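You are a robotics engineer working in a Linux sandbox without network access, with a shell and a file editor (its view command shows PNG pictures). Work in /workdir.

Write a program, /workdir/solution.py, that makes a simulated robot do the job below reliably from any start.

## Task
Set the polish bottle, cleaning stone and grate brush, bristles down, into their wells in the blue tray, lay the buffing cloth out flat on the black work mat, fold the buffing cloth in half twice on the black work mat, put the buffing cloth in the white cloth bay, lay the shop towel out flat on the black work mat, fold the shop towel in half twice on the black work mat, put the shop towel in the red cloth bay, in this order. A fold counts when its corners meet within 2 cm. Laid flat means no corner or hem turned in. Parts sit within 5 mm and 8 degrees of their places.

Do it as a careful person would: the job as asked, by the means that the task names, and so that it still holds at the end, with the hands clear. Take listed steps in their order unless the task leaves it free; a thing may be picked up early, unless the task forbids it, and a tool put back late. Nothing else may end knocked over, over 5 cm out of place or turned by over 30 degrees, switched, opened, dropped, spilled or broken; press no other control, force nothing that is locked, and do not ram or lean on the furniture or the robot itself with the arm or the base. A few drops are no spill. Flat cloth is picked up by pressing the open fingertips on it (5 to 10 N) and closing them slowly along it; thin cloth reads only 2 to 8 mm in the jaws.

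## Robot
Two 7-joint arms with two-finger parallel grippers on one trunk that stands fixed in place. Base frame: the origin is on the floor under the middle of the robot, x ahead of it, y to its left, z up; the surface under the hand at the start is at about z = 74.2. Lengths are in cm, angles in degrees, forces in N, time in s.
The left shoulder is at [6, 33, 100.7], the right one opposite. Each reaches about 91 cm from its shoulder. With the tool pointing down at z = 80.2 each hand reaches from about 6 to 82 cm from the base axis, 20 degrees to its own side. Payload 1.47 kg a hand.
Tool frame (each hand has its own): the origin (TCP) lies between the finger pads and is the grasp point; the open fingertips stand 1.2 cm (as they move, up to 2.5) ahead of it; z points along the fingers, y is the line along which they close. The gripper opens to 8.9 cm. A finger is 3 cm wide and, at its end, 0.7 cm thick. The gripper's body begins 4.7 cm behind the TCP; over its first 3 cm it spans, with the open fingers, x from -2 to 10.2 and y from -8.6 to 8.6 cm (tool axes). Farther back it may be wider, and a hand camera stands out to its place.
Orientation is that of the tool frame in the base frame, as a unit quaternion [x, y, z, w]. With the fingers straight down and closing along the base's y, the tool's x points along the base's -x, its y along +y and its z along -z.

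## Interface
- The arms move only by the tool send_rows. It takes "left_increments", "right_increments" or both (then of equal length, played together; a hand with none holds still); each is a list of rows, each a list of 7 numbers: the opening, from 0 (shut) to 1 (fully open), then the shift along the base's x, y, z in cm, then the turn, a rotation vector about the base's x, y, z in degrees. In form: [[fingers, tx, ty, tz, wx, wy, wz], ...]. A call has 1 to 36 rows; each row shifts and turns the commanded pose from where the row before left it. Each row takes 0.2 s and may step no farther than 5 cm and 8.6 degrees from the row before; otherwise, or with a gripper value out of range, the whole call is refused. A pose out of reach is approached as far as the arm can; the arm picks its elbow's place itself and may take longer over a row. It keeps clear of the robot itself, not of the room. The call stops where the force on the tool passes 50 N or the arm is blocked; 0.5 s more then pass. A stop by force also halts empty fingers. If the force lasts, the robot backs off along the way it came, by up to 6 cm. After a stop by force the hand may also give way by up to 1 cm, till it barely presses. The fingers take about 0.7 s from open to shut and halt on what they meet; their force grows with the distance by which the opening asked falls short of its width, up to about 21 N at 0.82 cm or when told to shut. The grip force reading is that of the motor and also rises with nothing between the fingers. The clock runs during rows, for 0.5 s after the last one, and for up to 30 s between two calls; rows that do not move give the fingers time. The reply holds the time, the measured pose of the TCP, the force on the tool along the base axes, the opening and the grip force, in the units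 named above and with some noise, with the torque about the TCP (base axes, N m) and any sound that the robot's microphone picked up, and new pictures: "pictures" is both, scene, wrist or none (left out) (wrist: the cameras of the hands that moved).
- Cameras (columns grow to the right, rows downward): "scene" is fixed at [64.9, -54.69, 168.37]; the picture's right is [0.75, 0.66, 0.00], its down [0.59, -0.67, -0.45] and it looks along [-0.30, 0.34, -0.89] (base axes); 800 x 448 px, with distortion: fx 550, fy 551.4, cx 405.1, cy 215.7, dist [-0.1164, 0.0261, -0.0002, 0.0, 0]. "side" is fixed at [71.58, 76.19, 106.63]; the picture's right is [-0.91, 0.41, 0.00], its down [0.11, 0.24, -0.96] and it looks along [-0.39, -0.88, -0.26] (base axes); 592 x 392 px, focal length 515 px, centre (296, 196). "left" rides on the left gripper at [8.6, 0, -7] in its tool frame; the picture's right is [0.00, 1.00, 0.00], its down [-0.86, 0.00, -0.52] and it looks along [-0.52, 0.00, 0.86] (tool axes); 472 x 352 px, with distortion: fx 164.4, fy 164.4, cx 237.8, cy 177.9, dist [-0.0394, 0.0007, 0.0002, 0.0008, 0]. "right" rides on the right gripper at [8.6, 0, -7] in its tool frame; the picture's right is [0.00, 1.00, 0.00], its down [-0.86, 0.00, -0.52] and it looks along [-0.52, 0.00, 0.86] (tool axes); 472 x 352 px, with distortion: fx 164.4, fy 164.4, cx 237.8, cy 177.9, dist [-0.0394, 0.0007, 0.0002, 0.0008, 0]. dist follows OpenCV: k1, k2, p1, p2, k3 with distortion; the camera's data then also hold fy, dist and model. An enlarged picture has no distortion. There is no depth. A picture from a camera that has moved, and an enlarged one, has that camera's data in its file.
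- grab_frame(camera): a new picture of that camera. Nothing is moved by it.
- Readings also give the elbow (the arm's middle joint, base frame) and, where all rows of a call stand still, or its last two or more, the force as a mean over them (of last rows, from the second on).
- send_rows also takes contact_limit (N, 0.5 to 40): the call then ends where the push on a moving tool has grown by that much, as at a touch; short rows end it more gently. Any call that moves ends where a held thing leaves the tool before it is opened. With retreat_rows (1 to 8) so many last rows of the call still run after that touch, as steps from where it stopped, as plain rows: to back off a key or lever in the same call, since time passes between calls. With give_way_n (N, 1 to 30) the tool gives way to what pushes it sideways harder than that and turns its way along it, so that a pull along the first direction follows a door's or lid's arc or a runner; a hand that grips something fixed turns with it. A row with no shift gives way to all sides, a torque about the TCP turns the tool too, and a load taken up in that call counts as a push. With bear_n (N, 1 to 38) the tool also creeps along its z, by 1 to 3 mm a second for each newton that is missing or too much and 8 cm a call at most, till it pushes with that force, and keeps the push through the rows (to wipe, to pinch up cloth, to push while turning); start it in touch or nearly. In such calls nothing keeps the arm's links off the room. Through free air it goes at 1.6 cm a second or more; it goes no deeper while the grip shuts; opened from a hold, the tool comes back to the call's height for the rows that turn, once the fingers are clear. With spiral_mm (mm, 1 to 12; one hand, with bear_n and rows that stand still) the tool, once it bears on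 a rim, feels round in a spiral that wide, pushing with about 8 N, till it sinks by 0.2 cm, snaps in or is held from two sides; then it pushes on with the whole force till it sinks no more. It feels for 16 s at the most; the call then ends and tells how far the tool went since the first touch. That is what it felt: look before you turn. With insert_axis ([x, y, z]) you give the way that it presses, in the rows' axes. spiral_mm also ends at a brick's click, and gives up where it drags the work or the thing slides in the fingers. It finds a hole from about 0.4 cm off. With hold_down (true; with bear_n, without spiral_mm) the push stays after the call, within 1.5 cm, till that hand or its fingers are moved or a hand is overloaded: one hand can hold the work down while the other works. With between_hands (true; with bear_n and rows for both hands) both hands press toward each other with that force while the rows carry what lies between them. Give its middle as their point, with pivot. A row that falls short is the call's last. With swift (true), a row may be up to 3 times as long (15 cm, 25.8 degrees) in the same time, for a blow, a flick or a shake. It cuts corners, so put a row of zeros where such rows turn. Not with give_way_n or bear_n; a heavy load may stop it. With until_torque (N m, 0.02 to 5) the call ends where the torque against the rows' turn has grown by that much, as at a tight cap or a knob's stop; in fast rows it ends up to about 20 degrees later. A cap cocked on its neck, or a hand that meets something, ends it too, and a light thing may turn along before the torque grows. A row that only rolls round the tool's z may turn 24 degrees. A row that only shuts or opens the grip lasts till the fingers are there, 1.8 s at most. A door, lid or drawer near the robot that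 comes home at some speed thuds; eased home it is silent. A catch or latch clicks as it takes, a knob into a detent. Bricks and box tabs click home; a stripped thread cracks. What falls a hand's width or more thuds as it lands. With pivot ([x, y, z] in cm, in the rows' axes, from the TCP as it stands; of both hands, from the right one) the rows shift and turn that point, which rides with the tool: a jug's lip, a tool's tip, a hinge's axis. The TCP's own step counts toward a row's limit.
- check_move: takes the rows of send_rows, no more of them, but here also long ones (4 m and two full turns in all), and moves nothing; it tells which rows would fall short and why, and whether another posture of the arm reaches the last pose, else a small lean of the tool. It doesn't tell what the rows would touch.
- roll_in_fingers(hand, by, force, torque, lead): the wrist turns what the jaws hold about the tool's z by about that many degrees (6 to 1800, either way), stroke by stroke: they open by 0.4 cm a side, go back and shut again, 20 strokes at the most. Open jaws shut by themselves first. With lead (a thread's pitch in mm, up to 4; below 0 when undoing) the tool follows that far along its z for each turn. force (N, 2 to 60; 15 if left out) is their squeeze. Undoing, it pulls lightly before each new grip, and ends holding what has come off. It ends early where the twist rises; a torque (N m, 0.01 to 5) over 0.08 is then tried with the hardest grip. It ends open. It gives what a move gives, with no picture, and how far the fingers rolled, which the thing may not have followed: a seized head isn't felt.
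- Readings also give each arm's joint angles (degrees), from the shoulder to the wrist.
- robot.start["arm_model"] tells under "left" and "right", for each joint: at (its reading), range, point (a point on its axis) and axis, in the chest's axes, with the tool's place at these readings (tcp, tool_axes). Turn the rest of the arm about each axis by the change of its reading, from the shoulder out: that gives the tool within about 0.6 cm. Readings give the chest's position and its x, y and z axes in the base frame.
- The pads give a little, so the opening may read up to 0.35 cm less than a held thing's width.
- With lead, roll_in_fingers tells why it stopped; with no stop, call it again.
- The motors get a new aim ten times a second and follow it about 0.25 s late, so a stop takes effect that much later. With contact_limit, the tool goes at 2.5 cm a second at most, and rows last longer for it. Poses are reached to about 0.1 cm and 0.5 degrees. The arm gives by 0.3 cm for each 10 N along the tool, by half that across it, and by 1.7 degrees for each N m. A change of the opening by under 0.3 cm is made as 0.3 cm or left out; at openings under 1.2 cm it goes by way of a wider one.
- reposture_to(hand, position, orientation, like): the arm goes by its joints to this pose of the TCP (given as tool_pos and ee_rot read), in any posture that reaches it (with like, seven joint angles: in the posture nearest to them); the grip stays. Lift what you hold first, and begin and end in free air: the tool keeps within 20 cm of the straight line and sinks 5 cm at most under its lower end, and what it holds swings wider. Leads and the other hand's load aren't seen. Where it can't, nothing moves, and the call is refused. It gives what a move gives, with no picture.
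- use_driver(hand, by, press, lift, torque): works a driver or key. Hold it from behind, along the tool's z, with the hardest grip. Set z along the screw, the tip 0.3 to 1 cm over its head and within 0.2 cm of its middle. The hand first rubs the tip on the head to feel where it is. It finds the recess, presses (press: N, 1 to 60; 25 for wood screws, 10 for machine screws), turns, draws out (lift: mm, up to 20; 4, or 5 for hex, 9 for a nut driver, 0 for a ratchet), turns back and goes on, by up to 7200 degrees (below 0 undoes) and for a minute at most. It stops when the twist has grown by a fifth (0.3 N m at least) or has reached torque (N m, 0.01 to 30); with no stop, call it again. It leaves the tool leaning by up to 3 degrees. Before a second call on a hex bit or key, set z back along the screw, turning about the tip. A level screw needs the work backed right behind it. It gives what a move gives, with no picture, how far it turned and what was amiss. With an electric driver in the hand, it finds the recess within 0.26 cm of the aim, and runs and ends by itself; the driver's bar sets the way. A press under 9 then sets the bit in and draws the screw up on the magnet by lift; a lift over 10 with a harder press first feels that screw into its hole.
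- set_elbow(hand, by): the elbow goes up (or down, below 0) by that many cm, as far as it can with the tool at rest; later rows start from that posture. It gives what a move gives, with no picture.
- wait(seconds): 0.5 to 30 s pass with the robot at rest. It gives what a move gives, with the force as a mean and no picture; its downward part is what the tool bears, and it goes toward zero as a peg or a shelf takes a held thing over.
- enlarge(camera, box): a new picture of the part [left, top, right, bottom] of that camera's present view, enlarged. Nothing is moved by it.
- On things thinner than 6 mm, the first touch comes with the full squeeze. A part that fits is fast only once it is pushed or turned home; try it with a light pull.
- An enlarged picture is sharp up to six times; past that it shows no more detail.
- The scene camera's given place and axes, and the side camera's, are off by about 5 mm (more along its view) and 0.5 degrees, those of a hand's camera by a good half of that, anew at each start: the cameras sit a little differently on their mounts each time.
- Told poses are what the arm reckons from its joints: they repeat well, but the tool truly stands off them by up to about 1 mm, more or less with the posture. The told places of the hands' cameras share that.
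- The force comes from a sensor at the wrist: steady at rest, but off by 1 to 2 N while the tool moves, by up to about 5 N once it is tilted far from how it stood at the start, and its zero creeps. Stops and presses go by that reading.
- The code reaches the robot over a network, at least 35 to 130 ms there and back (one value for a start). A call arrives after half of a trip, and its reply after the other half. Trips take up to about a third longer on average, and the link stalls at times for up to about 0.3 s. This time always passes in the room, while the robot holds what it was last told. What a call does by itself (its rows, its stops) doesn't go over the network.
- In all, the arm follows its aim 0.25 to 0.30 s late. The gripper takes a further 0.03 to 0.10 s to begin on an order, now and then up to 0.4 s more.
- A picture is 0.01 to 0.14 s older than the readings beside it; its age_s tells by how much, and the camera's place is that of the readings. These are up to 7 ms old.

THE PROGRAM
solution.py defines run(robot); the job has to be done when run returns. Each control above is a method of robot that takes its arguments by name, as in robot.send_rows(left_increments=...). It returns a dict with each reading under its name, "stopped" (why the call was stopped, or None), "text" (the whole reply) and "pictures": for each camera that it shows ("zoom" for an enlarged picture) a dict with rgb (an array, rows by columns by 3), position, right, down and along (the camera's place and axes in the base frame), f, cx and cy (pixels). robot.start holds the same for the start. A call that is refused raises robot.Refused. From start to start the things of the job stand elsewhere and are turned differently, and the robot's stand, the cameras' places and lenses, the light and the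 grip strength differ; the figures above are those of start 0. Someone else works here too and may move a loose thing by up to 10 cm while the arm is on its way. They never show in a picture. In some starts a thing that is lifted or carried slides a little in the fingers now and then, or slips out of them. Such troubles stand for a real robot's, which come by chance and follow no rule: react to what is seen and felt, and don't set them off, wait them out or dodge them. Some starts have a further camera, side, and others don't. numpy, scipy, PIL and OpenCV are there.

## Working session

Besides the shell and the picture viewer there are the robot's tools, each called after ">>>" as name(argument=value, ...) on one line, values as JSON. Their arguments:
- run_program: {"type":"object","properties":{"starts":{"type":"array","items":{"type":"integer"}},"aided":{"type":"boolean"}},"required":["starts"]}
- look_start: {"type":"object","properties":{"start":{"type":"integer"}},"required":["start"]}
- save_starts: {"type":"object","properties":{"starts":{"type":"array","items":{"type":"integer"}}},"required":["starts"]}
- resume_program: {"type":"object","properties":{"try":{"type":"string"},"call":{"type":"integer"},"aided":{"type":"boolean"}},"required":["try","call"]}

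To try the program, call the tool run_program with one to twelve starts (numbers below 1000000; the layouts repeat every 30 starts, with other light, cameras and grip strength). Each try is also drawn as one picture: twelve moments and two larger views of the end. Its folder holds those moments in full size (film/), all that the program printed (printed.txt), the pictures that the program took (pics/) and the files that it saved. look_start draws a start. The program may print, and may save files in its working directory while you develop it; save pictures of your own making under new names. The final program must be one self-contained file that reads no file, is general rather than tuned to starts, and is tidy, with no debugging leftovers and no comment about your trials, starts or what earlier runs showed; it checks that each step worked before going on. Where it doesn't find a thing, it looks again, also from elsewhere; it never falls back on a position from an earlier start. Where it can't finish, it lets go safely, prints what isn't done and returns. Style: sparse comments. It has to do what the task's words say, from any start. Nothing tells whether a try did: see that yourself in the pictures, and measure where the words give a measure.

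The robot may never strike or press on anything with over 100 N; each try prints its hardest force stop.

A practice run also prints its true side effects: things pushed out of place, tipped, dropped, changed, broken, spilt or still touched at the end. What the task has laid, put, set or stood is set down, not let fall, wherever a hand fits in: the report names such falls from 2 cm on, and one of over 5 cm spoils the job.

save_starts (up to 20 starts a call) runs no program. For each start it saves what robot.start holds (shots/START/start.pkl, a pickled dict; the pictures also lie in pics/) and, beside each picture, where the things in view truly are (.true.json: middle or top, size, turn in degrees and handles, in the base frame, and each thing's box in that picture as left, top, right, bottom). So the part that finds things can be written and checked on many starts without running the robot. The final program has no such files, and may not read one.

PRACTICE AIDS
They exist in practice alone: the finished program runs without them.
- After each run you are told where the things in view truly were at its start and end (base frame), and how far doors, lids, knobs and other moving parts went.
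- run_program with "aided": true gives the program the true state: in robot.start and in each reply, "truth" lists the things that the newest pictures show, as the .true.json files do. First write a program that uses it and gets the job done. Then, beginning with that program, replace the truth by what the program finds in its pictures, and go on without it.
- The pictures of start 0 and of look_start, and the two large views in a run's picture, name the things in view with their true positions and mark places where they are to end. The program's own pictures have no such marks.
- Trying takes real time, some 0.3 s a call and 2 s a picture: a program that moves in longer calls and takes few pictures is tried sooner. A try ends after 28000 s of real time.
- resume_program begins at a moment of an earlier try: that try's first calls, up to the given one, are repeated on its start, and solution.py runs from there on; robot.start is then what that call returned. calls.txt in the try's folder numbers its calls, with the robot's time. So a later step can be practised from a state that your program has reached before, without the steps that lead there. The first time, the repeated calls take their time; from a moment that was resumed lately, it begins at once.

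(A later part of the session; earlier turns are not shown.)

View /workdir/view/m.png

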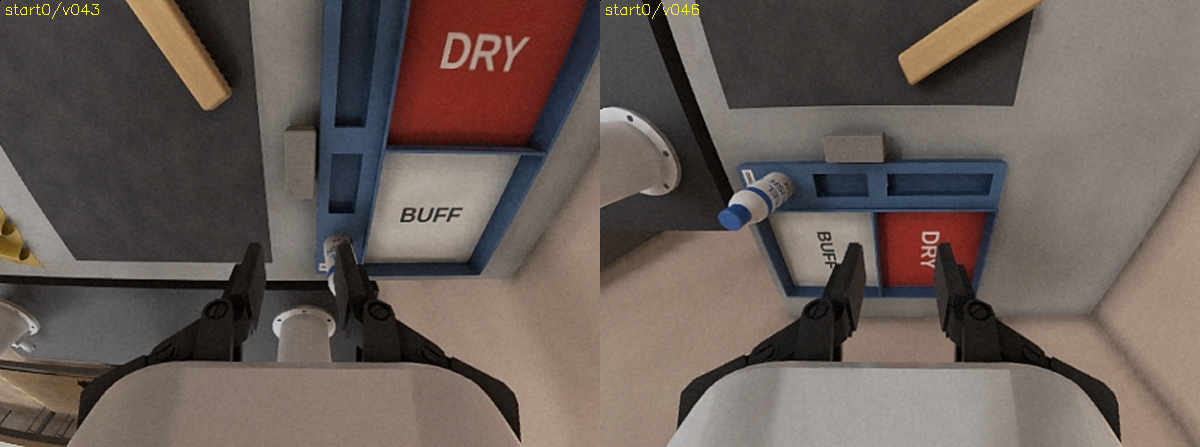

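```bash
cd /workdir; ls; wc -l src/*.py dev/*.py; cat src/p0_head.py src/p1_vision.py
```

```text
dev
pics
runs
shots
solution.py
src
start0
view
    42 src/p0_head.py
   270 src/p1_vision.py
    46 src/p2_things.py
   152 src/p3_body.py
   319 src/p4_parts.py
    62 dev/dbg.py
    21 dev/e1.py
    18 dev/e10.py
    10 dev/e11.py
    11 dev/e12.py
    12 dev/e13.py
    17 dev/e14.py
     3 dev/e15.py
    10 dev/e16.py
     6 dev/e17.py
     9 dev/e18.py
    18 dev/e19.py
     4 dev/e2.py
     6 dev/e20.py
    14 dev/e21.py
    16 dev/e22.py
     7 dev/e23.py
    14 dev/e24.py
    19 dev/e25.py
     7 dev/e26.py
    15 dev/e27.py
     9 dev/e28.py
    35 dev/e29.py
    13 dev/e3.py
    12 dev/e4.py
    16 dev/e5.py
     8 dev/e6.py
     8 dev/e7.py
    11 dev/e8.py
    13 dev/e9.py
     7 dev/ey.py
    17 dev/geo.py
    61 dev/lib0.py
   321 dev/lib1.py
     9 dev/mont.py
    14 dev/mt.py
    15 dev/ov.py
    10 dev/pk.py
    26 dev/pv.py
    10 dev/r1.py
    18 dev/r2.py
     9 dev/summ.py
    10 dev/summ2.py
    11 dev/t1.py
    19 dev/t2.py
    34 dev/t3.py
    15 dev/t4.py
    12 dev/t5.py
     8 dev/t6.py
    11 dev/t7.py
    22 dev/vt.py
  1912 total
"""Packs the grill care kit: three parts into their wells, two cloths folded twice into their bays."""
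import cv2
import numpy as np
from scipy.spatial.transform import Rotation

HANDS = ('left', 'right')
TABLE, MAT, STRIP, WELL_FLOOR, TRAY_TOP = 74.0, 74.2, 76.35, 74.4, 77.0
UP = np.array([0., 0., 1.])


class Trouble(Exception):
    """A step could not be done."""


def vec(*v):
    return np.hstack(v).astype(float)


def norm(v):
    return float(np.linalg.norm(v))


def unit(v):
    return np.asarray(v, float) / max(norm(v), 1e-9)


def bearing(v):
    return float(np.degrees(np.arctan2(v[1], v[0])))


def toward(angle):
    return vec(np.cos(np.radians(angle)), np.sin(np.radians(angle)))


def turn(*rotvec):
    return Rotation.from_rotvec(vec(*rotvec), degrees=True).as_matrix()


def wrap(angle, period=360):
    return (angle + period / 2) % period - period / 2


# ---------------------------------------------------------------- pictures

class Mount:
    """What is learnt about one camera: its offset from the told place, and its colour cast."""

    def __init__(self):
        self.offset = np.zeros(6)
        self.white = None


class View:
    def __init__(self, picture, mount, opening=None):
        self.mount, self.opening = mount, opening
        self.told_axes = np.array([picture[k] for k in ('right', 'down', 'along')], float)
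        self.told_place = vec(picture['position'])
        self.focal = vec(picture['f'], picture.get('fy') or picture['f'])
        self.centre = vec(picture['cx'], picture['cy']) - .5
        self.dist = picture.get('dist')
        self.rgb = cv2.GaussianBlur(np.asarray(picture['rgb'], np.float32)[..., :3], (0, 0), .6) + 4
        if mount.white is None:
            mount.white = self.neutral()
        self.rgb /= mount.white

    @property
    def place(self):
        return self.told_place + self.mount.offset[:3] @ self.told_axes

    @property
    def axes(self):
        return turn(self.mount.offset[3:]) @ self.told_axes

    def neutral(self):
        """The cast of the grey table and the black mat, which fill most of the work area."""
        rgb, seen = self.plan(Grid((25, -45), (70, 45), 1), TABLE)
        tint = np.log(rgb[seen] / rgb[seen][:, 1:2])
        mode = vec(.1, 0, -.1)
        for radius in (.4, .25, .15, .1, .1):
            near = np.linalg.norm(tint - mode, axis=1) < radius
            mode = np.median(tint[near], axis=0) if near.any() else mode
        return np.exp(mode).astype(np.float32)

    def project(self, points):
        """Pixels of these points, and whether they are in view and clear of the own hand."""
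        q = (np.asarray(points, float) - self.place) @ self.axes.T
        depth = np.maximum(q[..., 2], 1e-3)
        x, y = np.clip(q[..., 0] / depth, -2, 2), np.clip(q[..., 1] / depth, -2, 2)
        seen = q[..., 2] > 1
        if self.opening is not None:
            gap = (self.opening / 2 - .2) / 13
            seen &= (y < .08 + .08 * (self.opening / 8.9) ** 3) | ((np.abs(x) < gap) & (y < .6))
        if self.dist is not None:
            k1, k2, p1, p2, k3 = self.dist
            r2 = x * x + y * y
            k = 1 + r2 * (k1 + r2 * (k2 + r2 * k3))
            x, y = x * k + 2 * p1 * x * y + p2 * (r2 + 2 * x * x), y * k + p1 * (r2 + 2 * y * y) + 2 * p2 * x * y
        uv = np.stack([x, y], -1) * self.focal + self.centre
        seen &= ((uv > 1) & (uv < vec(self.rgb.shape[1::-1]) - 2)).all(-1)
        return uv, seen

    def sample(self, uv):
        return cv2.remap(self.rgb, uv.astype(np.float32), None, cv2.INTER_LINEAR, borderMode=cv2.BORDER_REPLICATE)

    def plan(self, grid, z):
        """The picture as seen from straight above, true for things at height z."""
        uv, seen = self.project(np.dstack([grid.xy, np.full(grid.shape, z)]))
        return self.sample(uv), seen


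class Grid:
    """Cells over the table; rows run along x, columns along y."""

    def __init__(self, low, high, cell):
        self.low, self.cell = vec(low), cell
        self.xy = np.dstack(np.meshgrid(*(np.arange(a, b, cell) for a, b in zip(low, high)), indexing='ij'))
        self.shape = self.xy.shape[:2]


def ramp(v, a, b):
    return np.clip((v - a) / (b - a), 0, 1)


def colour(name, rgb):
    """How surely each pixel has that colour, from 0 to 1, whatever its brightness."""
    red, blue = np.log(rgb[..., 0] / rgb[..., 1]), np.log(rgb[..., 2] / rgb[..., 1])
    if name == 'red':
        return ramp(red, .5, .7)
    if name == 'blue':
        return ramp(blue - red, .3, .5)
    if name == 'tan':
        return ramp(red, .06, .12) * ramp(red, .5, .4) * ramp(blue, -.15, -.25) * ramp(blue, -.85, -.7)
    if name == 'yellow':
        return ramp(blue, -.45, -.75) * ramp(red, -.1, 0)
    if name == 'green':
        return ramp(red, -.12, -.28) * ramp(blue, .12, 0)
    return ramp(np.hypot(red, blue), .25, .12)


# ---------------------------------------------------------------- rigid things

def rectangle(length, width, centre=(0, 0)):
    return np.array([[1, 1], [-1, 1], [-1, -1], [1, -1]]) * vec(length, width) / 2 + centre


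def circle(radius, centre=(0, 0), sides=16):
    return np.array([toward(a) for a in np.arange(sides) * 360 / sides]) * radius + centre


def layers(*rings):
    return np.vstack([np.c_[ring, np.full(len(ring), z)] for ring, z in rings])


def box_faces(*size):
    square = layers((rectangle(1, 1), .5))
    return [np.roll(square * (1, 1, side), k, 1) * size for k in range(3) for side in (1, -1)]


class Pose:
    def __init__(self, place, axes):
        self.place, self.axes = vec(place), np.asarray(axes, float)

    def apply(self, points):
        return points @ self.axes.T + self.place

    def moved(self, step):
        return Pose(self.place + step[:3], turn(step[3:]) @ self.axes)


class Model:
    """A thing as convex solids, seen by their silhouettes, as faces of a box, and as flat rings that are dark inside."""

    def __init__(self, solids=(), rings=(), faces=(), spacing=.35):
        self.solids, self.rings, self.faces, self.spacing = solids, rings, faces, spacing

    def outline(self, view, pose, floor=0):
        """Points on the visible edges, their outward directions in the picture, and whether the outside is brighter."""
        eye = (view.place - pose.place) @ pose.axes
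        loops = [(ring, 1, None) for ring in self.rings]
        loops += [(face, 0, None) for face in self.faces if unit(eye - face.mean(0)) @ unit(face.mean(0)) > .15]
        hulls = []
        for solid in self.solids:
            uv = view.project(pose.apply(solid))[0].astype(np.float32)
            order = cv2.convexHull(uv, returnPoints=False)[:, 0]
            loops.append((solid[order], 0, list(hulls)))
            hulls.append(uv[order])
        out = []
        for loop, sign, covers in loops:
            loop = np.vstack([loop, loop[:1]])
            along = np.r_[0, np.cumsum(np.linalg.norm(np.diff(loop, axis=0), axis=1))]
            marks = np.arange(self.spacing / 2, along[-1], self.spacing)
            points, ahead = (np.stack([np.interp(marks + d, along, c) for c in loop.T], 1) for d in (0, .02))
            uv, seen = view.project(pose.apply(points))
            normal = (view.project(pose.apply(ahead))[0] - uv)[:, ::-1] * (1, -1)
            normal /= np.maximum(np.linalg.norm(normal, axis=1, keepdims=True), 1e-9)
            normal *= np.sign(((uv - uv.mean(0)) * normal).sum())
            for cover in covers or ():
                seen &= np.array([cv2.pointPolygonTest(cover, tuple(p), True) < -1 for p in uv.tolist()])
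            above = pose.apply(points)[:, 2] > floor
            seen &= above
            out.append((points[seen], normal[seen], np.full(seen.sum(), sign), above.sum()))
        points, normals, signs, counts = zip(*out)
        return np.vstack(points), np.vstack(normals), np.hstack(signs), sum(counts)


def find_edges(view, uv, normals, signs, reach):
    """Offsets, in pixels along the normals, to the nearest clear edges, and how clear they are."""
    steps = np.arange(-np.ceil(2 * reach) - 2, np.ceil(2 * reach) + 3) / 2
    lines = uv[:, None] + steps[None, :, None] * normals[:, None]
    profile = sum(view.sample(lines + k * normals[:, None, ::-1] * (1, -1)) for k in (-1.5, 0, 1.5))
    level = cv2.blur(profile.mean(-1), (13, 1))[:, 1:-1]
    slope = (profile[:, 2:] - profile[:, :-2]) / level[..., None]
    steps = steps[1:-1]
    signs = signs[:, None]
    strength = np.where(signs == 0, np.sqrt((slope ** 2).mean(-1)), np.maximum(signs * slope.mean(-1), 0))
    before, here, after = strength[:, :-2], strength[:, 1:-1], strength[:, 2:]
    merit = np.tanh(here / .08) * np.exp(-.7 * (steps[1:-1] / reach) ** 2) * ((here >= before) & (here > after))
    rows, best = np.arange(len(uv)), merit.argmax(1)
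    a, b, c = before[rows, best], here[rows, best], after[rows, best]
    offsets = steps[1:-1][best] + np.clip((a - c) / np.minimum(2 * (a - 2 * b + c), -1e-9), -.5, .5) / 2
    return offsets, np.tanh((b / .035) ** 2) * (merit[rows, best] > 0)


ON_TABLE = vec(3, 3, .001, .001, .001, 30)
HELD_STILL = np.full(6, .001)
MOUNT_PLAY = vec(.3, .3, .3, .3, .3, .3)


def fit(views, model, pose, freedom=ON_TABLE, reaches=(.7, .4, .25, .15), mount=None, floor=0):
    """Draws a pose, and a camera's offset if its mount is given, onto the edges; also tells the share of edges met."""
    spread = vec(freedom, MOUNT_PLAY if mount else [])
    state = vec(np.zeros(6), mount.offset if mount else [])

    def pixels(view, points, state):
        if mount:
            mount.offset = state[6:]
        return view.project(pose.moved(state[:6]).apply(points))[0]

    met = 0
    for reach in reaches:
        slopes, gaps, weights, scales, wanted = [], [], [], [], 0
        for view in views:
            points, normals, signs, count = model.outline(view, pose.moved(state[:6]), floor)
            if len(points) <= .2 * count:
                continue
            wanted += max(len(points), .7 * count)
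            scale = max(reach * view.focal[0] / norm(pose.place - view.place), 1.5)
            uv = pixels(view, points, state)
            gap, weight = find_edges(view, uv, normals, signs, scale)
            slopes.append(np.stack([((pixels(view, points, state + d) - uv) * normals).sum(1) / .01
                                    for d in np.eye(len(state)) * .01], 1))
            pixels(view, points, state)
            gaps.append(gap), weights.append(weight), scales.append(np.full(len(gap), scale / 2))
        if not wanted:
            return pose, 0
        slopes, gaps, weights, scales = np.vstack(slopes), np.hstack(gaps), np.hstack(weights), np.hstack(scales)
        step = np.zeros(len(state))
        for _ in range(5):
            w = weights / (1 + ((gaps - slopes @ step) / scales) ** 2) ** 2
            step = np.linalg.solve(slopes.T * w @ slopes + np.diag(spread ** -2.), slopes.T @ (w * gaps) - state / spread ** 2)
        state = state + step
        hits = weights * np.exp(-((gaps - slopes @ step) / scales) ** 2 / 2)
        facing = np.stack([(slopes[:, :2] @ toward(a)) ** 2 for a in range(0, 180, 10)]) / ((slopes[:, :2] ** 2).sum(1) + 1e-9)
        met = (hits.sum() + (facing @ hits / (facing.sum(1) + 1e-9)).min() * len(hits)) / 2 / wanted
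        if mount:
            mount.offset = state[6:]
    return pose.moved(state[:6]), float(met)


def search(views, grid, z, rings, patches, angles, count=3):
    """The likeliest places and turns of a flat figure at height z: rings show as edges, patches by their colour."""
    plans = [view.plan(grid, z) for view in views]
    share = np.array([seen for _, seen in plans], np.float32)
    share /= np.maximum(share.sum(0), 1)
    edges, tints = np.zeros((18,) + grid.shape, np.float32), {name: 0 for _, name in patches}
    for (rgb, _), weight in zip(plans, share):
        dx, dy = np.gradient(cv2.GaussianBlur(np.log(rgb), (0, 0), .8) / grid.cell, axis=(0, 1))
        power = (dx ** 2 + dy ** 2).mean(-1) + 1e-6
        clear = np.tanh(power / .012)
        crest = clear * weight * power / cv2.dilate(power, np.ones((3, 3)))
        for k, (c, s) in enumerate(map(toward, np.arange(18) * 10.)):
            edges[k] += crest * (((dx * c + dy * s) ** 2).mean(-1) / power) ** 3
        for name in tints:
            tints[name] += weight * colour(name, rgb) * (1 - clear if name == 'grey' else 1)
    half = int(max(np.abs(shape).max() * 1.2 for shape in list(rings) + [p for p, _ in patches]) / grid.cell) + 3

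    def mean_over(image, shape, filled):
        kernel = np.zeros((2 * half + 1,) * 2, np.uint8)
        corners = np.round((shape[:, ::-1] / grid.cell + half) * 16).astype(np.int32)
        if filled:
            cv2.fillPoly(kernel, [corners], 255, cv2.LINE_AA, 4)
        else:
            cv2.polylines(kernel, [corners], False, 255, 1, cv2.LINE_AA, 4)
        return cv2.filter2D(image, -1, kernel / np.float32(kernel.sum()), borderType=cv2.BORDER_CONSTANT)

    best, best_angle = np.full(grid.shape, -np.inf), np.zeros(grid.shape)
    for angle in angles:
        spin = turn(0, 0, angle)[:2, :2].T
        sides = [np.array([a, b]) for ring in rings for a, b in zip(ring @ spin, np.roll(ring @ spin, 1, 0))]
        score = np.mean([np.log(mean_over(edges[round(bearing(s[1] - s[0]) / 10 + 9) % 18], s, False) + .05) for s in sides], 0)
        for shape, name in patches:
            score += np.log(mean_over(tints[name], shape @ spin, True) + .05)
        best_angle[score > best] = angle
        best = np.maximum(best, score)
    found = []
    for _ in range(count):
        at = np.unravel_index(best.argmax(), grid.shape)
        found.append((grid.xy[at], best_angle[at], float(np.exp(best[at]))))
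        best[np.linalg.norm(grid.xy - grid.xy[at], axis=-1) < 2] = -np.inf
    return found
```

```bash
cd /workdir; cat src/p2_things.py src/p3_body.py
```

```text
class Part:
    """A part's own frame lies in its middle, x along its length, z up when it stands as it should."""

    def __init__(self, name, size, well, model, tint, grip_height):
        self.name, self.size, self.well, self.model = name, vec(size), vec(well), model
        self.tint, self.grip_height = tint, grip_height

    def resting(self, xy, angle, lie, floor=MAT):
        axes = turn(0, 0, angle) @ turn(LIES[lie])
        return Pose(vec(xy, floor + np.abs(axes[2]) @ self.size / 2), axes)


LIES = {'upright': (0, 0, 0), 'side': (90, 0, 0), 'end': (0, 90, 0), 'back': (180, 0, 0)}
BOTTLE = Part('polish bottle', (3.8, 3.8, 11.9), (-12.78, 9.58), Model([
    layers((circle(1.15), 4.25), (circle(1.15), 5.95)),
    layers((circle(1.75), -5.95), (circle(1.9), -5.7), (circle(1.9), 2.7), (circle(1.7), 3.5), (circle(1.1), 4.2))]), 'blue', 7.6)
STONE = Part('cleaning stone', (7.1, 3.1, 4.2), (-4.08, 9.58), Model(faces=box_faces(7.05, 3.05, 4.2)), 'grey', 4.2)
BRUSH = Part('grate brush', (14.1, 2.9, 3.8), (9.42, 9.58), Model([
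    layers((rectangle(14.1, 2.2), -.3), (rectangle(14.1, 2.9), .1), (rectangle(14.1, 2.9), 1.5), (rectangle(14.1, 2.2), 1.9))]), 'tan', 4.2)
PARTS = (BOTTLE, STONE, BRUSH)
WELL_RIMS = [circle(1.97, BOTTLE.well, 24), rectangle(7.27, 3.3, STONE.well), rectangle(14.3, 3.1, BRUSH.well)]
WELLS = Model(rings=[layers((rim, 0)) for rim in WELL_RIMS])
TRAY_RIM = rectangle(36.4, 25.2)
TRAY_HULL = layers((TRAY_RIM, TABLE - STRIP), (TRAY_RIM, 0), (rectangle(36.4, 18.8, (0, -3.2)), TRAY_TOP - STRIP))
MAT_RIM = rectangle(36, 33.6)
WORK_MAT = Model(rings=[layers((MAT_RIM, 0))], spacing=1)
WHITE_BAY, RED_BAY, BAY_SIZE = vec(-9, -3.2), vec(9, -3.2), vec(17.6, 18)


def figures(part):
    """For each way a part can lie: its height above the floor, edges and colours as seen from above, and the turns to try."""
    half, whole = np.arange(0, 180, 7.5), np.arange(0, 360, 7.5)
    if part is BOTTLE:
        cap = rectangle(1.3, 1.6, (5.1, 0))
        return {'upright': (11.9, [circle(1.15, sides=6)], [(circle(.8), 'blue')], [0]),
                'end': (2.2, [rectangle(9.6, 3.9, (-1.15, 0))], [(cap, 'blue'), (rectangle(1, 1.6, (3.1, 0)), 'white')], whole)}
    if part is STONE:
        return {lie: (z, [rectangle(a, b)], [(rectangle(a - 1.4, b - 1.4), 'grey')], half)
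                for lie, (a, b, z) in {'upright': (7.1, 3.1, 4.2), 'side': (7.1, 4.2, 3.1), 'end': (4.2, 3.1, 7.1)}.items()}
    block = rectangle(14.1, 2.2, (0, -.8))
    return {'upright': (3.6, [rectangle(14.1, 2.9)], [(rectangle(13, 2), 'tan')], half),
            'side': (2.6, [block], [(rectangle(13, 1.4, (0, -.8)), 'tan')], whole),
            'back': (2, [rectangle(14.1, 2.9)], [(rectangle(13, 2.9), 'tan')], half),
            'end': (14.1, [rectangle(2.2, 2.9, (.8, 0))], [(rectangle(1.6, 2.2, (.8, 0)), 'tan')], whole)}


# ---------------------------------------------------------------- the arms

SHOULDER = {'left': vec(6, 33), 'right': vec(6, -33)}
SIDE = {'left': 1, 'right': -1}
FULL_WIDTH = 8.9
FINGERS_DOWN = np.diag([-1., 1., -1.])


def tool_axes(yaw, lean=(0, 0)):
    """Yaw 0 has the camera toward the robot; lean is the level vector, in degrees, along which the fingers point."""
    return turn(lean[1], -lean[0], 0) @ turn(0, 0, yaw) @ FINGERS_DOWN


def finger_reach(width):
    """How far the fingertips stand ahead of the TCP."""
    return np.sqrt(5.4 ** 2 - (max(width - 1.9, 0) / 2) ** 2) - 2.88


def spare_reach(hand, place):
    """How much farther the upright tool could go from its shoulder."""
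    return np.sqrt(72.3 ** 2 - max(place[2] - 77, 0) ** 2) - norm(place[:2] - SHOULDER[hand])


def reaching_lean(hand, place):
    return unit(place[:2] - SHOULDER[hand]) * np.clip((1 - spare_reach(hand, place)) / .38, 0, 35)


def wrist_yaw(hand, place, yaw, period=360, near=None):
    """The yaw, among those that differ by the period, that the wrist reaches best."""
    middle = bearing(place[:2] - SHOULDER[hand]) + SIDE[hand] * 172
    options = [yaw + k * period for k in range(-12, 13)]
    allowed = [a for a in options if abs(a - middle) < 168] or [min(options, key=lambda a: abs(a - middle))]
    return min(allowed, key=lambda a: abs(a - (middle if near is None else near)))


class Body:
    def __init__(self, robot):
        self.robot, self.now = robot, robot.start
        self.width = {h: self.opening(h) if self.opening(h) > 5 else 0 for h in HANDS}
        self.mounts = {h: Mount() for h in HANDS}

    def place(self, hand):
        return vec(self.now[hand + '_tool_pos'])

    def axes(self, hand):
        return Rotation.from_quat(self.now[hand + '_ee_rot']).as_matrix()

    def opening(self, hand):
        return self.now[hand + '_opening']

    def force(self, hand):
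        return vec(self.now[hand + '_ft_force'])

    def wrench(self, hand):
        return vec(self.force(hand), vec(self.now[hand + '_wrist_torque']) * 100)

    def lean(self, hand):
        z = self.axes(hand)[:, 2]
        return unit(z[:2]) * np.degrees(np.arctan2(norm(z[:2]), -z[2]))

    def yaw(self, hand):
        lean = self.lean(hand)
        yaw = bearing(-turn(-lean[1], lean[0], 0) @ self.axes(hand)[:, 0])
        wound = bearing(self.place(hand)[:2] - SHOULDER[hand]) + SIDE[hand] * (171 + self.now[hand + '_joint angles'][6])
        return wound + wrap(yaw - wound)

    def call(self, control, **arguments):
        try:
            self.now = getattr(self.robot, control)(**arguments)
        except self.robot.Refused as refusal:
            raise Trouble(f'{control} was refused: {refusal}')
        return self.now

    def look(self, hand):
        picture = self.robot.grab_frame(camera=hand)['pictures'][hand]
        return View(picture, self.mounts[hand], self.opening(hand))

    def plan(self, paths, step, spin):
        """Rows for each hand's stations, which may give: to, by, z, yaw, lean, width and the least number of rows."""
        at = {h: dict(to=self.place(h), yaw=self.yaw(h), lean=self.lean(h), width=self.width[h]) for h in paths}
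        rows = {h: [] for h in paths}
        for index in range(max(map(len, paths.values()))):
            goal, count = {}, 1
            for h, path in paths.items():
                station = path[index] if index < len(path) else {}
                g = goal[h] = {key: station.get(key, value) for key, value in at[h].items()}
                g['to'], g['lean'] = vec(g['to']) + station.get('by', 0), vec(g['lean'])
                g['to'][2] = station.get('z', g['to'][2])
                swing = abs(g['yaw'] - at[h]['yaw']) + norm(g['lean'] - at[h]['lean'])
                count = max(count, station.get('rows', 1), int(np.ceil(max(norm(g['to'] - at[h]['to']) / step, swing / spin) - .02)))
            for h, g in goal.items():
                poses = [{key: value + (g[key] - value) * k / count for key, value in at[h].items()} for k in range(count + 1)]
                for a, b in zip(poses, poses[1:]):
                    twist = Rotation.from_matrix(tool_axes(b['yaw'], b['lean']) @ tool_axes(a['yaw'], a['lean']).T)
                    rows[h].append(vec(np.clip(b['width'] / FULL_WIDTH, 0, 1), b['to'] - a['to'], twist.as_rotvec(degrees=True)).tolist())
            at = goal
        return rows, at

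    def move(self, paths, step=4.5, spin=8.2, may_empty=False, **options):
        """Moves the hands together; tells whether a touch ended it, and raises Trouble for any other early end."""
        rows, goal = self.plan(paths, step, spin)
        for first in range(0, max(map(len, rows.values())), 36):
            self.call('send_rows', **{h + '_increments': r[first:first + 36] for h, r in rows.items()}, **options)
            self.width.update({h: r[first:first + 36][-1][0] * FULL_WIDTH for h, r in rows.items()})
            stop = self.now['stopped']
            if stop and 'as much as was asked' in stop:
                return True
            if stop and may_empty and 'left the tool' in stop:
                return False
            if stop:
                raise Trouble(stop)
        free = slice(2) if 'bear_n' in options else slice(3)
        if any(norm((self.place(h) - g['to'])[free]) > 1.2 for h, g in goal.items()):
            raise Trouble('a hand fell short of its place')
        return False

    def go(self, hand, *stations, **options):
        return self.move({hand: stations}, **options)

    def can(self, paths):
        rows = self.plan(paths, 60, 45)[0]
        try:
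            return 'every row is in reach' in self.robot.check_move(**{h + '_increments': r for h, r in rows.items()})['text']
        except self.robot.Refused:
            return False

    def raise_elbow(self, hand):
        """Brings the arm back into the upright plane through its hand: clear of the walls and of its joints' ends."""
        joints = self.now[hand + '_joint angles']
        if abs(joints[2]) > 35 or abs(joints[4]) > 15:
            like = [bearing(self.place(hand)[:2] - SHOULDER[hand]), joints[1] * np.cos(np.radians(joints[2])), 0, joints[3], 0, *joints[5:]]
            try:
                self.call('reposture_to', hand=hand, position=self.place(hand).tolist(), orientation=self.now[hand + '_ee_rot'], like=like)
            except Trouble as trouble:
                log('REPOSTURE', trouble)

    def fly(self, goals, height=92):
        """Takes empty hands, over everything on the table, to their goals: a place and a yaw each."""
        paths = {}
        for h, (place, yaw) in goals.items():
            here, there = self.place(h), vec(place[:2], max(place[2], height))
            rise = vec(here[:2], max(here[2], height))
            paths[h] = [dict(to=rise, lean=reaching_lean(h, rise)), dict(to=there, yaw=yaw, lean=reaching_lean(h, there))]
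            if place[2] < height:
                paths[h].append(dict(to=place, lean=reaching_lean(h, place)))
        if all(self.place(h)[2] > height - .5 for h in goals):
            paths = {h: path[1:] for h, path in paths.items()}
        self.move(paths)
        for h in goals:
            self.raise_elbow(h)
```

```bash
cd /workdir; cat src/p4_parts.py
```

```text
# ---------------------------------------------------------------- the tray and the parts

class Bench(Body):
    def __init__(self, robot):
        super().__init__(robot)
        self.tray = self.mat = None
        self.seated, self.loose = [], {}

    def in_tray(self, xy, z=STRIP):
        return vec(self.tray.apply(vec(xy, 0))[:2], z)

    def park(self, hand):
        place = vec(42, 38, 98) if hand == 'left' else vec(58, self.tray.place[1] + 3, 94)
        self.fly({hand: (place, SIDE[hand] * 180)})

    def survey(self):
        """Finds the tray and the mat, and from the tray's wells the true place of the right hand's camera."""
        here = self.place('right')
        self.move({'left': [dict(to=vec(42, 38, 100), width=FULL_WIDTH)],
                   'right': [dict(to=vec(max(here[0], 46), max(here[1], -20), 102), width=FULL_WIDTH)]})
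        for hand in HANDS:
            self.raise_elbow(hand)
        for spot in (None, (48, -16), (56, -12), (44, -22)):
            views = self.overview(spot, (-90,), 102) if spot else [self.look('right')]
            guesses = self.tray_guesses(views)
            if guesses and self.calibrate_right(guesses[0], views):
                break
        else:
            raise Trouble('the tray is not clearly seen')
        around = self.in_tray((0, 31))[:2]
        for yaw in (-90, -230, -150):
            views = self.overview(around, (yaw,))
            xy, angle, _ = search(views, Grid(around - 36, around + 36, .4), MAT, [MAT_RIM], [], np.arange(-9, 10, 3), 1)[0]
            self.mat, met = fit(views, WORK_MAT, Pose(vec(xy, MAT), turn(0, 0, angle)), reaches=(1.5, .7, .3))
            if met > .35:
                self.loose = {part: self.candidates(part, views)[0][1] for part in PARTS}
                return views
        raise Trouble('the mat is not clearly seen')

    def calibrate_right(self, guess, views):
        self.tray, mount, fits = guess, self.mounts['right'], []
        for yaw in sorted((-255, -180, -90), key=lambda a: abs(a - self.yaw('right'))):
            self.fly({'right': (self.in_tray((3, 9.5), 96) if yaw == -180 else self.in_tray((2, 11), 92), yaw)})
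            views = views + [self.look('right')]
        for guess in self.tray_guesses(views):
            for shift in (0, 1.2, -1.2):
                mount.offset = np.zeros(6)
                fits.append((*fit(views, WELLS, guess.moved(vec(shift, np.zeros(5))), reaches=(.9, .6, .4, .25, .15), mount=mount), mount.offset))
        self.tray, met, offset = max(fits, key=lambda f: f[1], default=(guess, 0, 0))
        mount.offset = offset if met > .65 else np.zeros(6)
        return met > .65

    def tray_guesses(self, views):
        """Likely poses of the tray, sought round its red bay."""
        grid = Grid((10, -75), (95, 10), .25)
        red = np.any([seen & (colour('red', rgb) > .5) for rgb, seen in (view.plan(grid, MAT) for view in views)], axis=0)
        count, _, stats, centres = cv2.connectedComponentsWithStats(np.uint8(red))
        if count < 2 or stats[1:, 4].max() * grid.cell ** 2 < 50:
            return []
        around = grid.low + centres[1 + stats[1:, 4].argmax()][::-1] * grid.cell - RED_BAY
        patches = [(rectangle(34, 5.5, (0, 9.6)), 'blue'), (rectangle(15, 15, RED_BAY), 'red')]
        found = search(views, Grid(around - 30, around + 30, .25), STRIP + .2, [TRAY_RIM], patches, np.arange(-21, 22, 3))
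        return [Pose(vec(xy, STRIP), turn(0, 0, angle)) for xy, angle, _ in found]

    def overview(self, centre, yaws, height=103):
        views = []
        for yaw in yaws:
            self.fly({'right': (vec(max(centre[0] + 4, 47), centre[1], height), yaw)})
            views.append(self.look('right'))
        return views

    def refit_tray(self, busy=None):
        """Follows the tray, which may have been shifted, by its outline and by the wells that are surely empty."""
        model = Model([TRAY_HULL], [ring for ring, part in zip(WELLS.rings, PARTS) if part not in self.seated + [busy]], spacing=.5)
        self.make_way('right')
        for rise in (0, 5):
            views = []
            for xy, z, yaw in (((4, 6), 96, -90), ((4, 11), 94, -180)):
                self.fly({'right': (self.in_tray(vec(xy) + rise, z + rise), yaw)})
                views.append(self.look('right'))
            fits = [fit(views, model, pose, reaches=(1, .6, .4, .25, .15)) for pose in [self.tray] + self.tray_guesses(views)]
            tray, met = max(fits, key=lambda f: f[1])
            if met > .5:
                self.tray = tray if np.abs(tray.apply(TRAY_HULL) - self.tray.apply(TRAY_HULL)).max() > .2 else self.tray
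                return views
        raise Trouble('the tray is not clearly seen')

    def candidates(self, part, views):
        """Ways the part may be lying, the likeliest first."""
        grid, found = Grid(self.mat.place[:2] - (26, 46), self.mat.place[:2] + (36, 34), .25), []
        for lie, (z, rings, patches, angles) in figures(part).items():
            for xy, angle, score in search(views, grid, MAT + z, rings, patches, angles):
                pose, met = fit(views, part.model, part.resting(xy, angle, lie))
                found.append((met * score * (1 if lie == 'upright' else .9), pose, lie))
        return sorted(found, key=lambda f: -f[0])

    def grip_yaw(self, hand, part, pose, lie):
        """The yaw for a grip across the part from above that best clears the bottle in its well."""
        if part is BOTTLE and lie == 'upright':
            return wrist_yaw(hand, pose.place, 180)
        length = max(pose.axes.T * part.size[:, None], key=lambda a: norm(a[:2]))
        options = {wrist_yaw(hand, pose.place, bearing(length) + a) for a in (0, 180)}

        def cost(yaw):
            x, y, _ = (self.in_tray(BOTTLE.well) - pose.place) @ tool_axes(yaw)
            gap = max(-x - 4, x - 11.5, abs(y) - 7.5) if BOTTLE in self.seated else 9
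            return abs(yaw - SIDE[hand] * 180) + 200 * max(4 - gap, 0)
        return min(options, key=cost)

    def hand_for(self, place):
        spare = {h: spare_reach(h, place) for h in HANDS}
        return 'left' if spare['right'] < min(.5, spare['left'] - 2) else 'right'

    def approach(self, part, pose, lie):
        """Hovers over the supposed part, at last closely, and returns the hand and the pose seen from there, or None."""
        hand = self.hand_for(pose.place)
        self.make_way(hand)
        top = 2 * pose.place[2] - MAT
        for height in (max(top + 6, 91), top + 5):
            self.fly({hand: (vec(pose.place[:2], height), self.grip_yaw(hand, part, pose, lie))}, min(height, 91))
            self.view = self.look(hand)
            pose, met = fit([self.view], part.model, pose)
            if met < .55:
                return None
            if top + 5 > 90:
                break
        return hand, pose

    def make_way(self, hand):
        other = HANDS[hand == 'left']
        if SIDE[other] * (self.place(other)[1] - (34 if other == 'left' else self.tray.place[1] + 6)) < 0:
            self.park(other)
        if hand == 'left':
            self.calibrate_left()

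    def calibrate_left(self):
        mount, views = self.mounts['left'], []
        if mount.offset.any():
            return
        for yaw, z in ((180, 103), (270, 98)):
            self.fly({'left': (vec(self.mat.place[:2] + (0, 8), z), yaw)})
            views.append(self.look('left'))
        fit(views, WORK_MAT, self.mat, HELD_STILL, (1.2, .8, .5, .3), mount)

    def locate(self, part, views):
        """Finds the part, starting from these views, and ends with a hand hovering over it."""
        mat = self.mat.place[:2]
        spots = [(mat, (-90, -230)), (mat + (12, 0), (-180,)), (mat + (0, -22), (-180, -90), 96), (mat + (0, 14), (-90,))]
        for spot in [None] + spots:
            if spot:
                self.make_way('right')
                views = self.overview(*spot)
            for _ in range(3):
                found = self.candidates(part, views) if views else []
                if not found or found[0][0] < .15:
                    break
                seen = self.approach(part, *found[0][1:])
                if seen:
                    return seen + found[0][2:]
                hand = self.hand_for(found[0][1].place)
                self.fly({hand: (vec(self.place(hand)[:2], 98), self.yaw(hand))})
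                views = [self.look(hand)]
        raise Trouble(f'the {part.name} is not to be found')

    def take(self, hand, place, yaw, width, lean=(0, 0)):
        back = -tool_axes(yaw, lean)[:, 2]
        clear = np.clip(self.place(hand)[2] - place[2] - .5, 3, 7)
        over = dict(to=place + back * clear, yaw=yaw, lean=lean, width=min(width + 2.2, FULL_WIDTH), rows=2)
        self.go(hand, *([dict(over, z=self.place(hand)[2])] if norm(lean) > 3 else []), over)
        if self.go(hand, dict(to=place), contact_limit=6):
            raise Trouble('the fingers met something on the way down')
        self.go(hand, dict(width=0, rows=4), dict(rows=2))
        self.check_hold(hand, width)

    def check_hold(self, hand, width):
        if abs(self.opening(hand) - width + .05) > .4:
            raise Trouble('the part is not in the fingers')

    def set_down(self, hand, height):
        """Lowers what the hand holds till it rests, as it should at this height of the TCP, and lets go."""
        for limit in (3, 4, 6):
            self.go(hand, dict(z=height - 1.2), contact_limit=limit, may_empty=True)
            if self.place(hand)[2] < height + 1 or self.opening(hand) < 1.5:
                break
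        self.let_go(hand)

    def let_go(self, hand):
        self.go(hand, dict(width=min(self.opening(hand) + 1.2, FULL_WIDTH), rows=2), dict(rows=2), may_empty=True)
        self.go(hand, dict(by=-5 * self.axes(hand)[:, 2]))

    def clearance(self, part, start, end):
        """How far the way from start to end keeps from the other loose parts."""
        gaps = [99]
        for other, pose in self.loose.items():
            if other is not part and other not in self.seated:
                length = max(pose.axes.T * other.size[:, None], key=lambda a: norm(a[:2]))[:2]
                spine = pose.place[:2] + np.linspace(-.4, .4, 5)[:, None] * length
                gaps.append(np.linalg.norm(np.linspace(start[:2], end[:2], 30)[:, None] - spine, axis=-1).min() - 1.9)
        return min(gaps)

    def free_spot(self, part):
        spots = [vec(x, self.mat.place[1] + y) for x in np.arange(44, min(self.mat.place[0] + 13, 59), 2) for y in range(-6, 11, 2)]
        return max(spots, key=lambda s: min(self.clearance(part, s - (12, 4), s + (7, 2)), 9) - abs(s[0] - 49) / 4 - abs(s[1] + 2) / 8)

    def insert(self, part, pose):
        hand, width = 'right', part.size[1]
        place = vec(pose.place[:2], pose.place[2] - part.size[2] / 2 + part.grip_height)
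        self.take(hand, place, self.grip_yaw(hand, part, pose, 'upright'), width)
        upright = dict(yaw=bearing(self.tray.axes[:, 0]) - 180, lean=(0, 0))
        well = self.in_tray(part.well, part.grip_height + STRIP + 2.6)
        beside = self.in_tray(part.well + (0, 7 + part.size[0] / 5), well[2])
        is_clear = self.clearance(part, place, beside) > part.size[0] / 2 + 1.5 and self.tray_gap(place) > part.size[0] / 2
        high, home = part.grip_height + MAT + 4.9, part.grip_height + WELL_FLOOR
        self.go(hand, dict(z=high - 2.4 * is_clear), step=2)
        self.check_hold(hand, width)
        self.go(hand, dict(upright, to=beside, z=high - 2.4 * is_clear), dict(to=beside, rows=2), dict(to=well), dict(rows=2), step=2.2)
        self.check_hold(hand, width)
        self.go(hand, dict(upright, to=well))
        self.go(hand, dict(upright, to=well, z=home - .8, rows=16), contact_limit=3)
        if self.place(hand)[2] > home + .25:
            self.go(hand, dict(rows=5), bear_n=6)
        if self.place(hand)[2] > home + 1.2 and not self.feel_for_hole(hand) and self.place(hand)[2] > home + 1.2:
            self.go(hand, dict(z=high + 2), dict(to=beside, z=high + 2), dict(to=vec(self.free_spot(part), high)), step=2.2)
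            self.set_down(hand, part.grip_height + MAT)
            raise Trouble('the part did not sink into its well')
        self.let_go(hand)

    def feel_for_hole(self, hand):
        self.call('send_rows', **{hand + '_increments': [[0] * 7] * 3}, bear_n=8, spiral_mm=6)
        return 'held from two sides' in (self.now['stopped'] or '')

    def tray_gap(self, place):
        return (np.abs((place - self.tray.place) @ self.tray.axes)[:2] - TRAY_RIM[0]).max()

    def is_seated(self, part):
        views = self.refit_tray(part)
        home = part.resting(self.in_tray(part.well)[:2], bearing(self.tray.axes[:, 0]), 'upright', WELL_FLOOR)
        pose, met = fit(views, part.model, home, vec(1, 1, 1, 3, 3, 3), (.5, .3, .2, .15), floor=STRIP + .3)
        log('seat', pose.place - home.place, met, Rotation.from_matrix(pose.axes @ home.axes.T).as_rotvec(degrees=True))
        top = views[0].sample(views[0].project(pose.apply(layers((circle(.6), part.size[2] / 2))))[0][None])
        return met > .6 and norm(pose.place - home.place) < .95 and pose.axes[2, 2] > .99 and colour(part.tint, top).mean() > .5

    def shift(self, hand, part, pose, lie, spin):
        """Carries the part, as it lies, to a free spot and turns it there."""
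        yaw = self.grip_yaw(hand, part, pose, lie)
        spot = self.free_spot(part)
        yaw = min((yaw, wrist_yaw(hand, pose.place, yaw + 180)), key=lambda a: abs(a + spin - wrist_yaw(hand, spot, 180)))
        tall = np.abs(pose.axes[2]) @ part.size
        grip = max(min(tall * .62, tall - 2), tall - 4, 2.8)
        place = vec(pose.place[:2], pose.place[2] - tall / 2 + grip)
        lean = reaching_lean(hand, place)
        width = np.abs(tool_axes(yaw)[:, 1] @ pose.axes) @ part.size if part is not BOTTLE else part.size[1]
        self.take(hand, place, yaw, width, lean)
        along = toward(yaw + spin) * (lean @ toward(yaw))
        high = max(place[2] + 1, grip + MAT + 4.9)
        self.go(hand, dict(z=high, lean=reaching_lean(hand, vec(place[:2], high))), dict(to=vec(spot, high), yaw=wrist_yaw(hand, spot, yaw + spin), lean=along), step=2.2)
        self.check_hold(hand, width)
        self.set_down(hand, grip + MAT)

    def rearrange(self, hand, part, pose, lie):
        """One step toward having the part upright within the right hand's reach: a shift, or a quarter tumble."""
        if lie == 'upright':
            return self.shift(hand, part, pose, lie, 0)
        rising = 2 if abs(pose.axes[2, 2]) < .5 and (part is not BRUSH or lie == 'end') else 0
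        tall, wide = np.abs(pose.axes[2]) @ part.size, part.size[rising]
        leans = vec(62, -28) if tall < wide else vec(-28, 62)
        out = unit(pose.place[:2] - SHOULDER['right'])
        up = pose.axes[:, rising]
        if (part is STONE or rising == 0) and up[:2] @ out * leans[0] > 0:
            up = -up
        spin = wrap(bearing(-out * leans[0]) - bearing(up))
        if abs(spin) > 25 or norm(self.free_spot(part) - pose.place[:2]) > 5 or pose.place[2] - tall / 2 > MAT + .5:
            return self.shift(hand, part, pose, lie, spin)
        out = -unit(up[:2]) * np.sign(leans[0])
        first, last = max(tall / 2, 2.7), max(wide / 2, 2.7)
        place = pose.place + (first - tall / 2) * UP + (last - wide / 2) * up
        yaw = wrist_yaw('right', place, bearing(out) + 180)
        width = np.abs(np.cross(up, UP) @ pose.axes) @ part.size if part is not BOTTLE else part.size[1]
        self.take('right', place, yaw, width, out * leans[0])
        self.go('right', dict(z=MAT + np.hypot(first, last) + 1.2), dict(lean=out * leans[1]), step=2, spin=6)
        self.check_hold('right', width)
        self.set_down('right', last + MAT)

    def back_off(self):
        """Sets down whatever a hand still holds and lifts both hands clear."""
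        for hand in HANDS * 2:
            try:
                if self.width[hand] < .1 and self.opening(hand) > 1.5:
                    self.set_down(hand, MAT + 3)
                here = vec(self.place(hand)[:2], max(self.place(hand)[2], 96))
                if self.width[hand] < FULL_WIDTH or self.place(hand)[2] < 95:
                    self.go(hand, dict(z=max(self.place(hand)[2], 86), width=max(self.width[hand], 3)),
                            dict(to=here, lean=reaching_lean(hand, here)), dict(width=FULL_WIDTH))
            except Trouble as trouble:
                print(f'While backing off: {trouble}')

    def stow(self, part, views):
        for attempt in range(12):
            try:
                hand, pose, lie = self.locate(part, views)
                self.loose[part] = pose
                if lie != 'upright' or hand != 'right' or spare_reach(hand, pose.place) < .5:
                    self.rearrange(hand, part, pose, lie)
                    self.back_off()
                elif norm((pose.place - self.in_tray(part.well))[:2]) < 1.5 and self.is_seated(part):
                    break
                else:
                    self.insert(part, pose)
                    if self.is_seated(part):
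                        break
            except Trouble as trouble:
                print(f'{part.name}: {trouble}')
                self.back_off()
                self.refit_tray(part)
            views = [self.look('right')]
        else:
            raise Trouble(f'the {part.name} is not in its well')
        self.seated.append(part)
```

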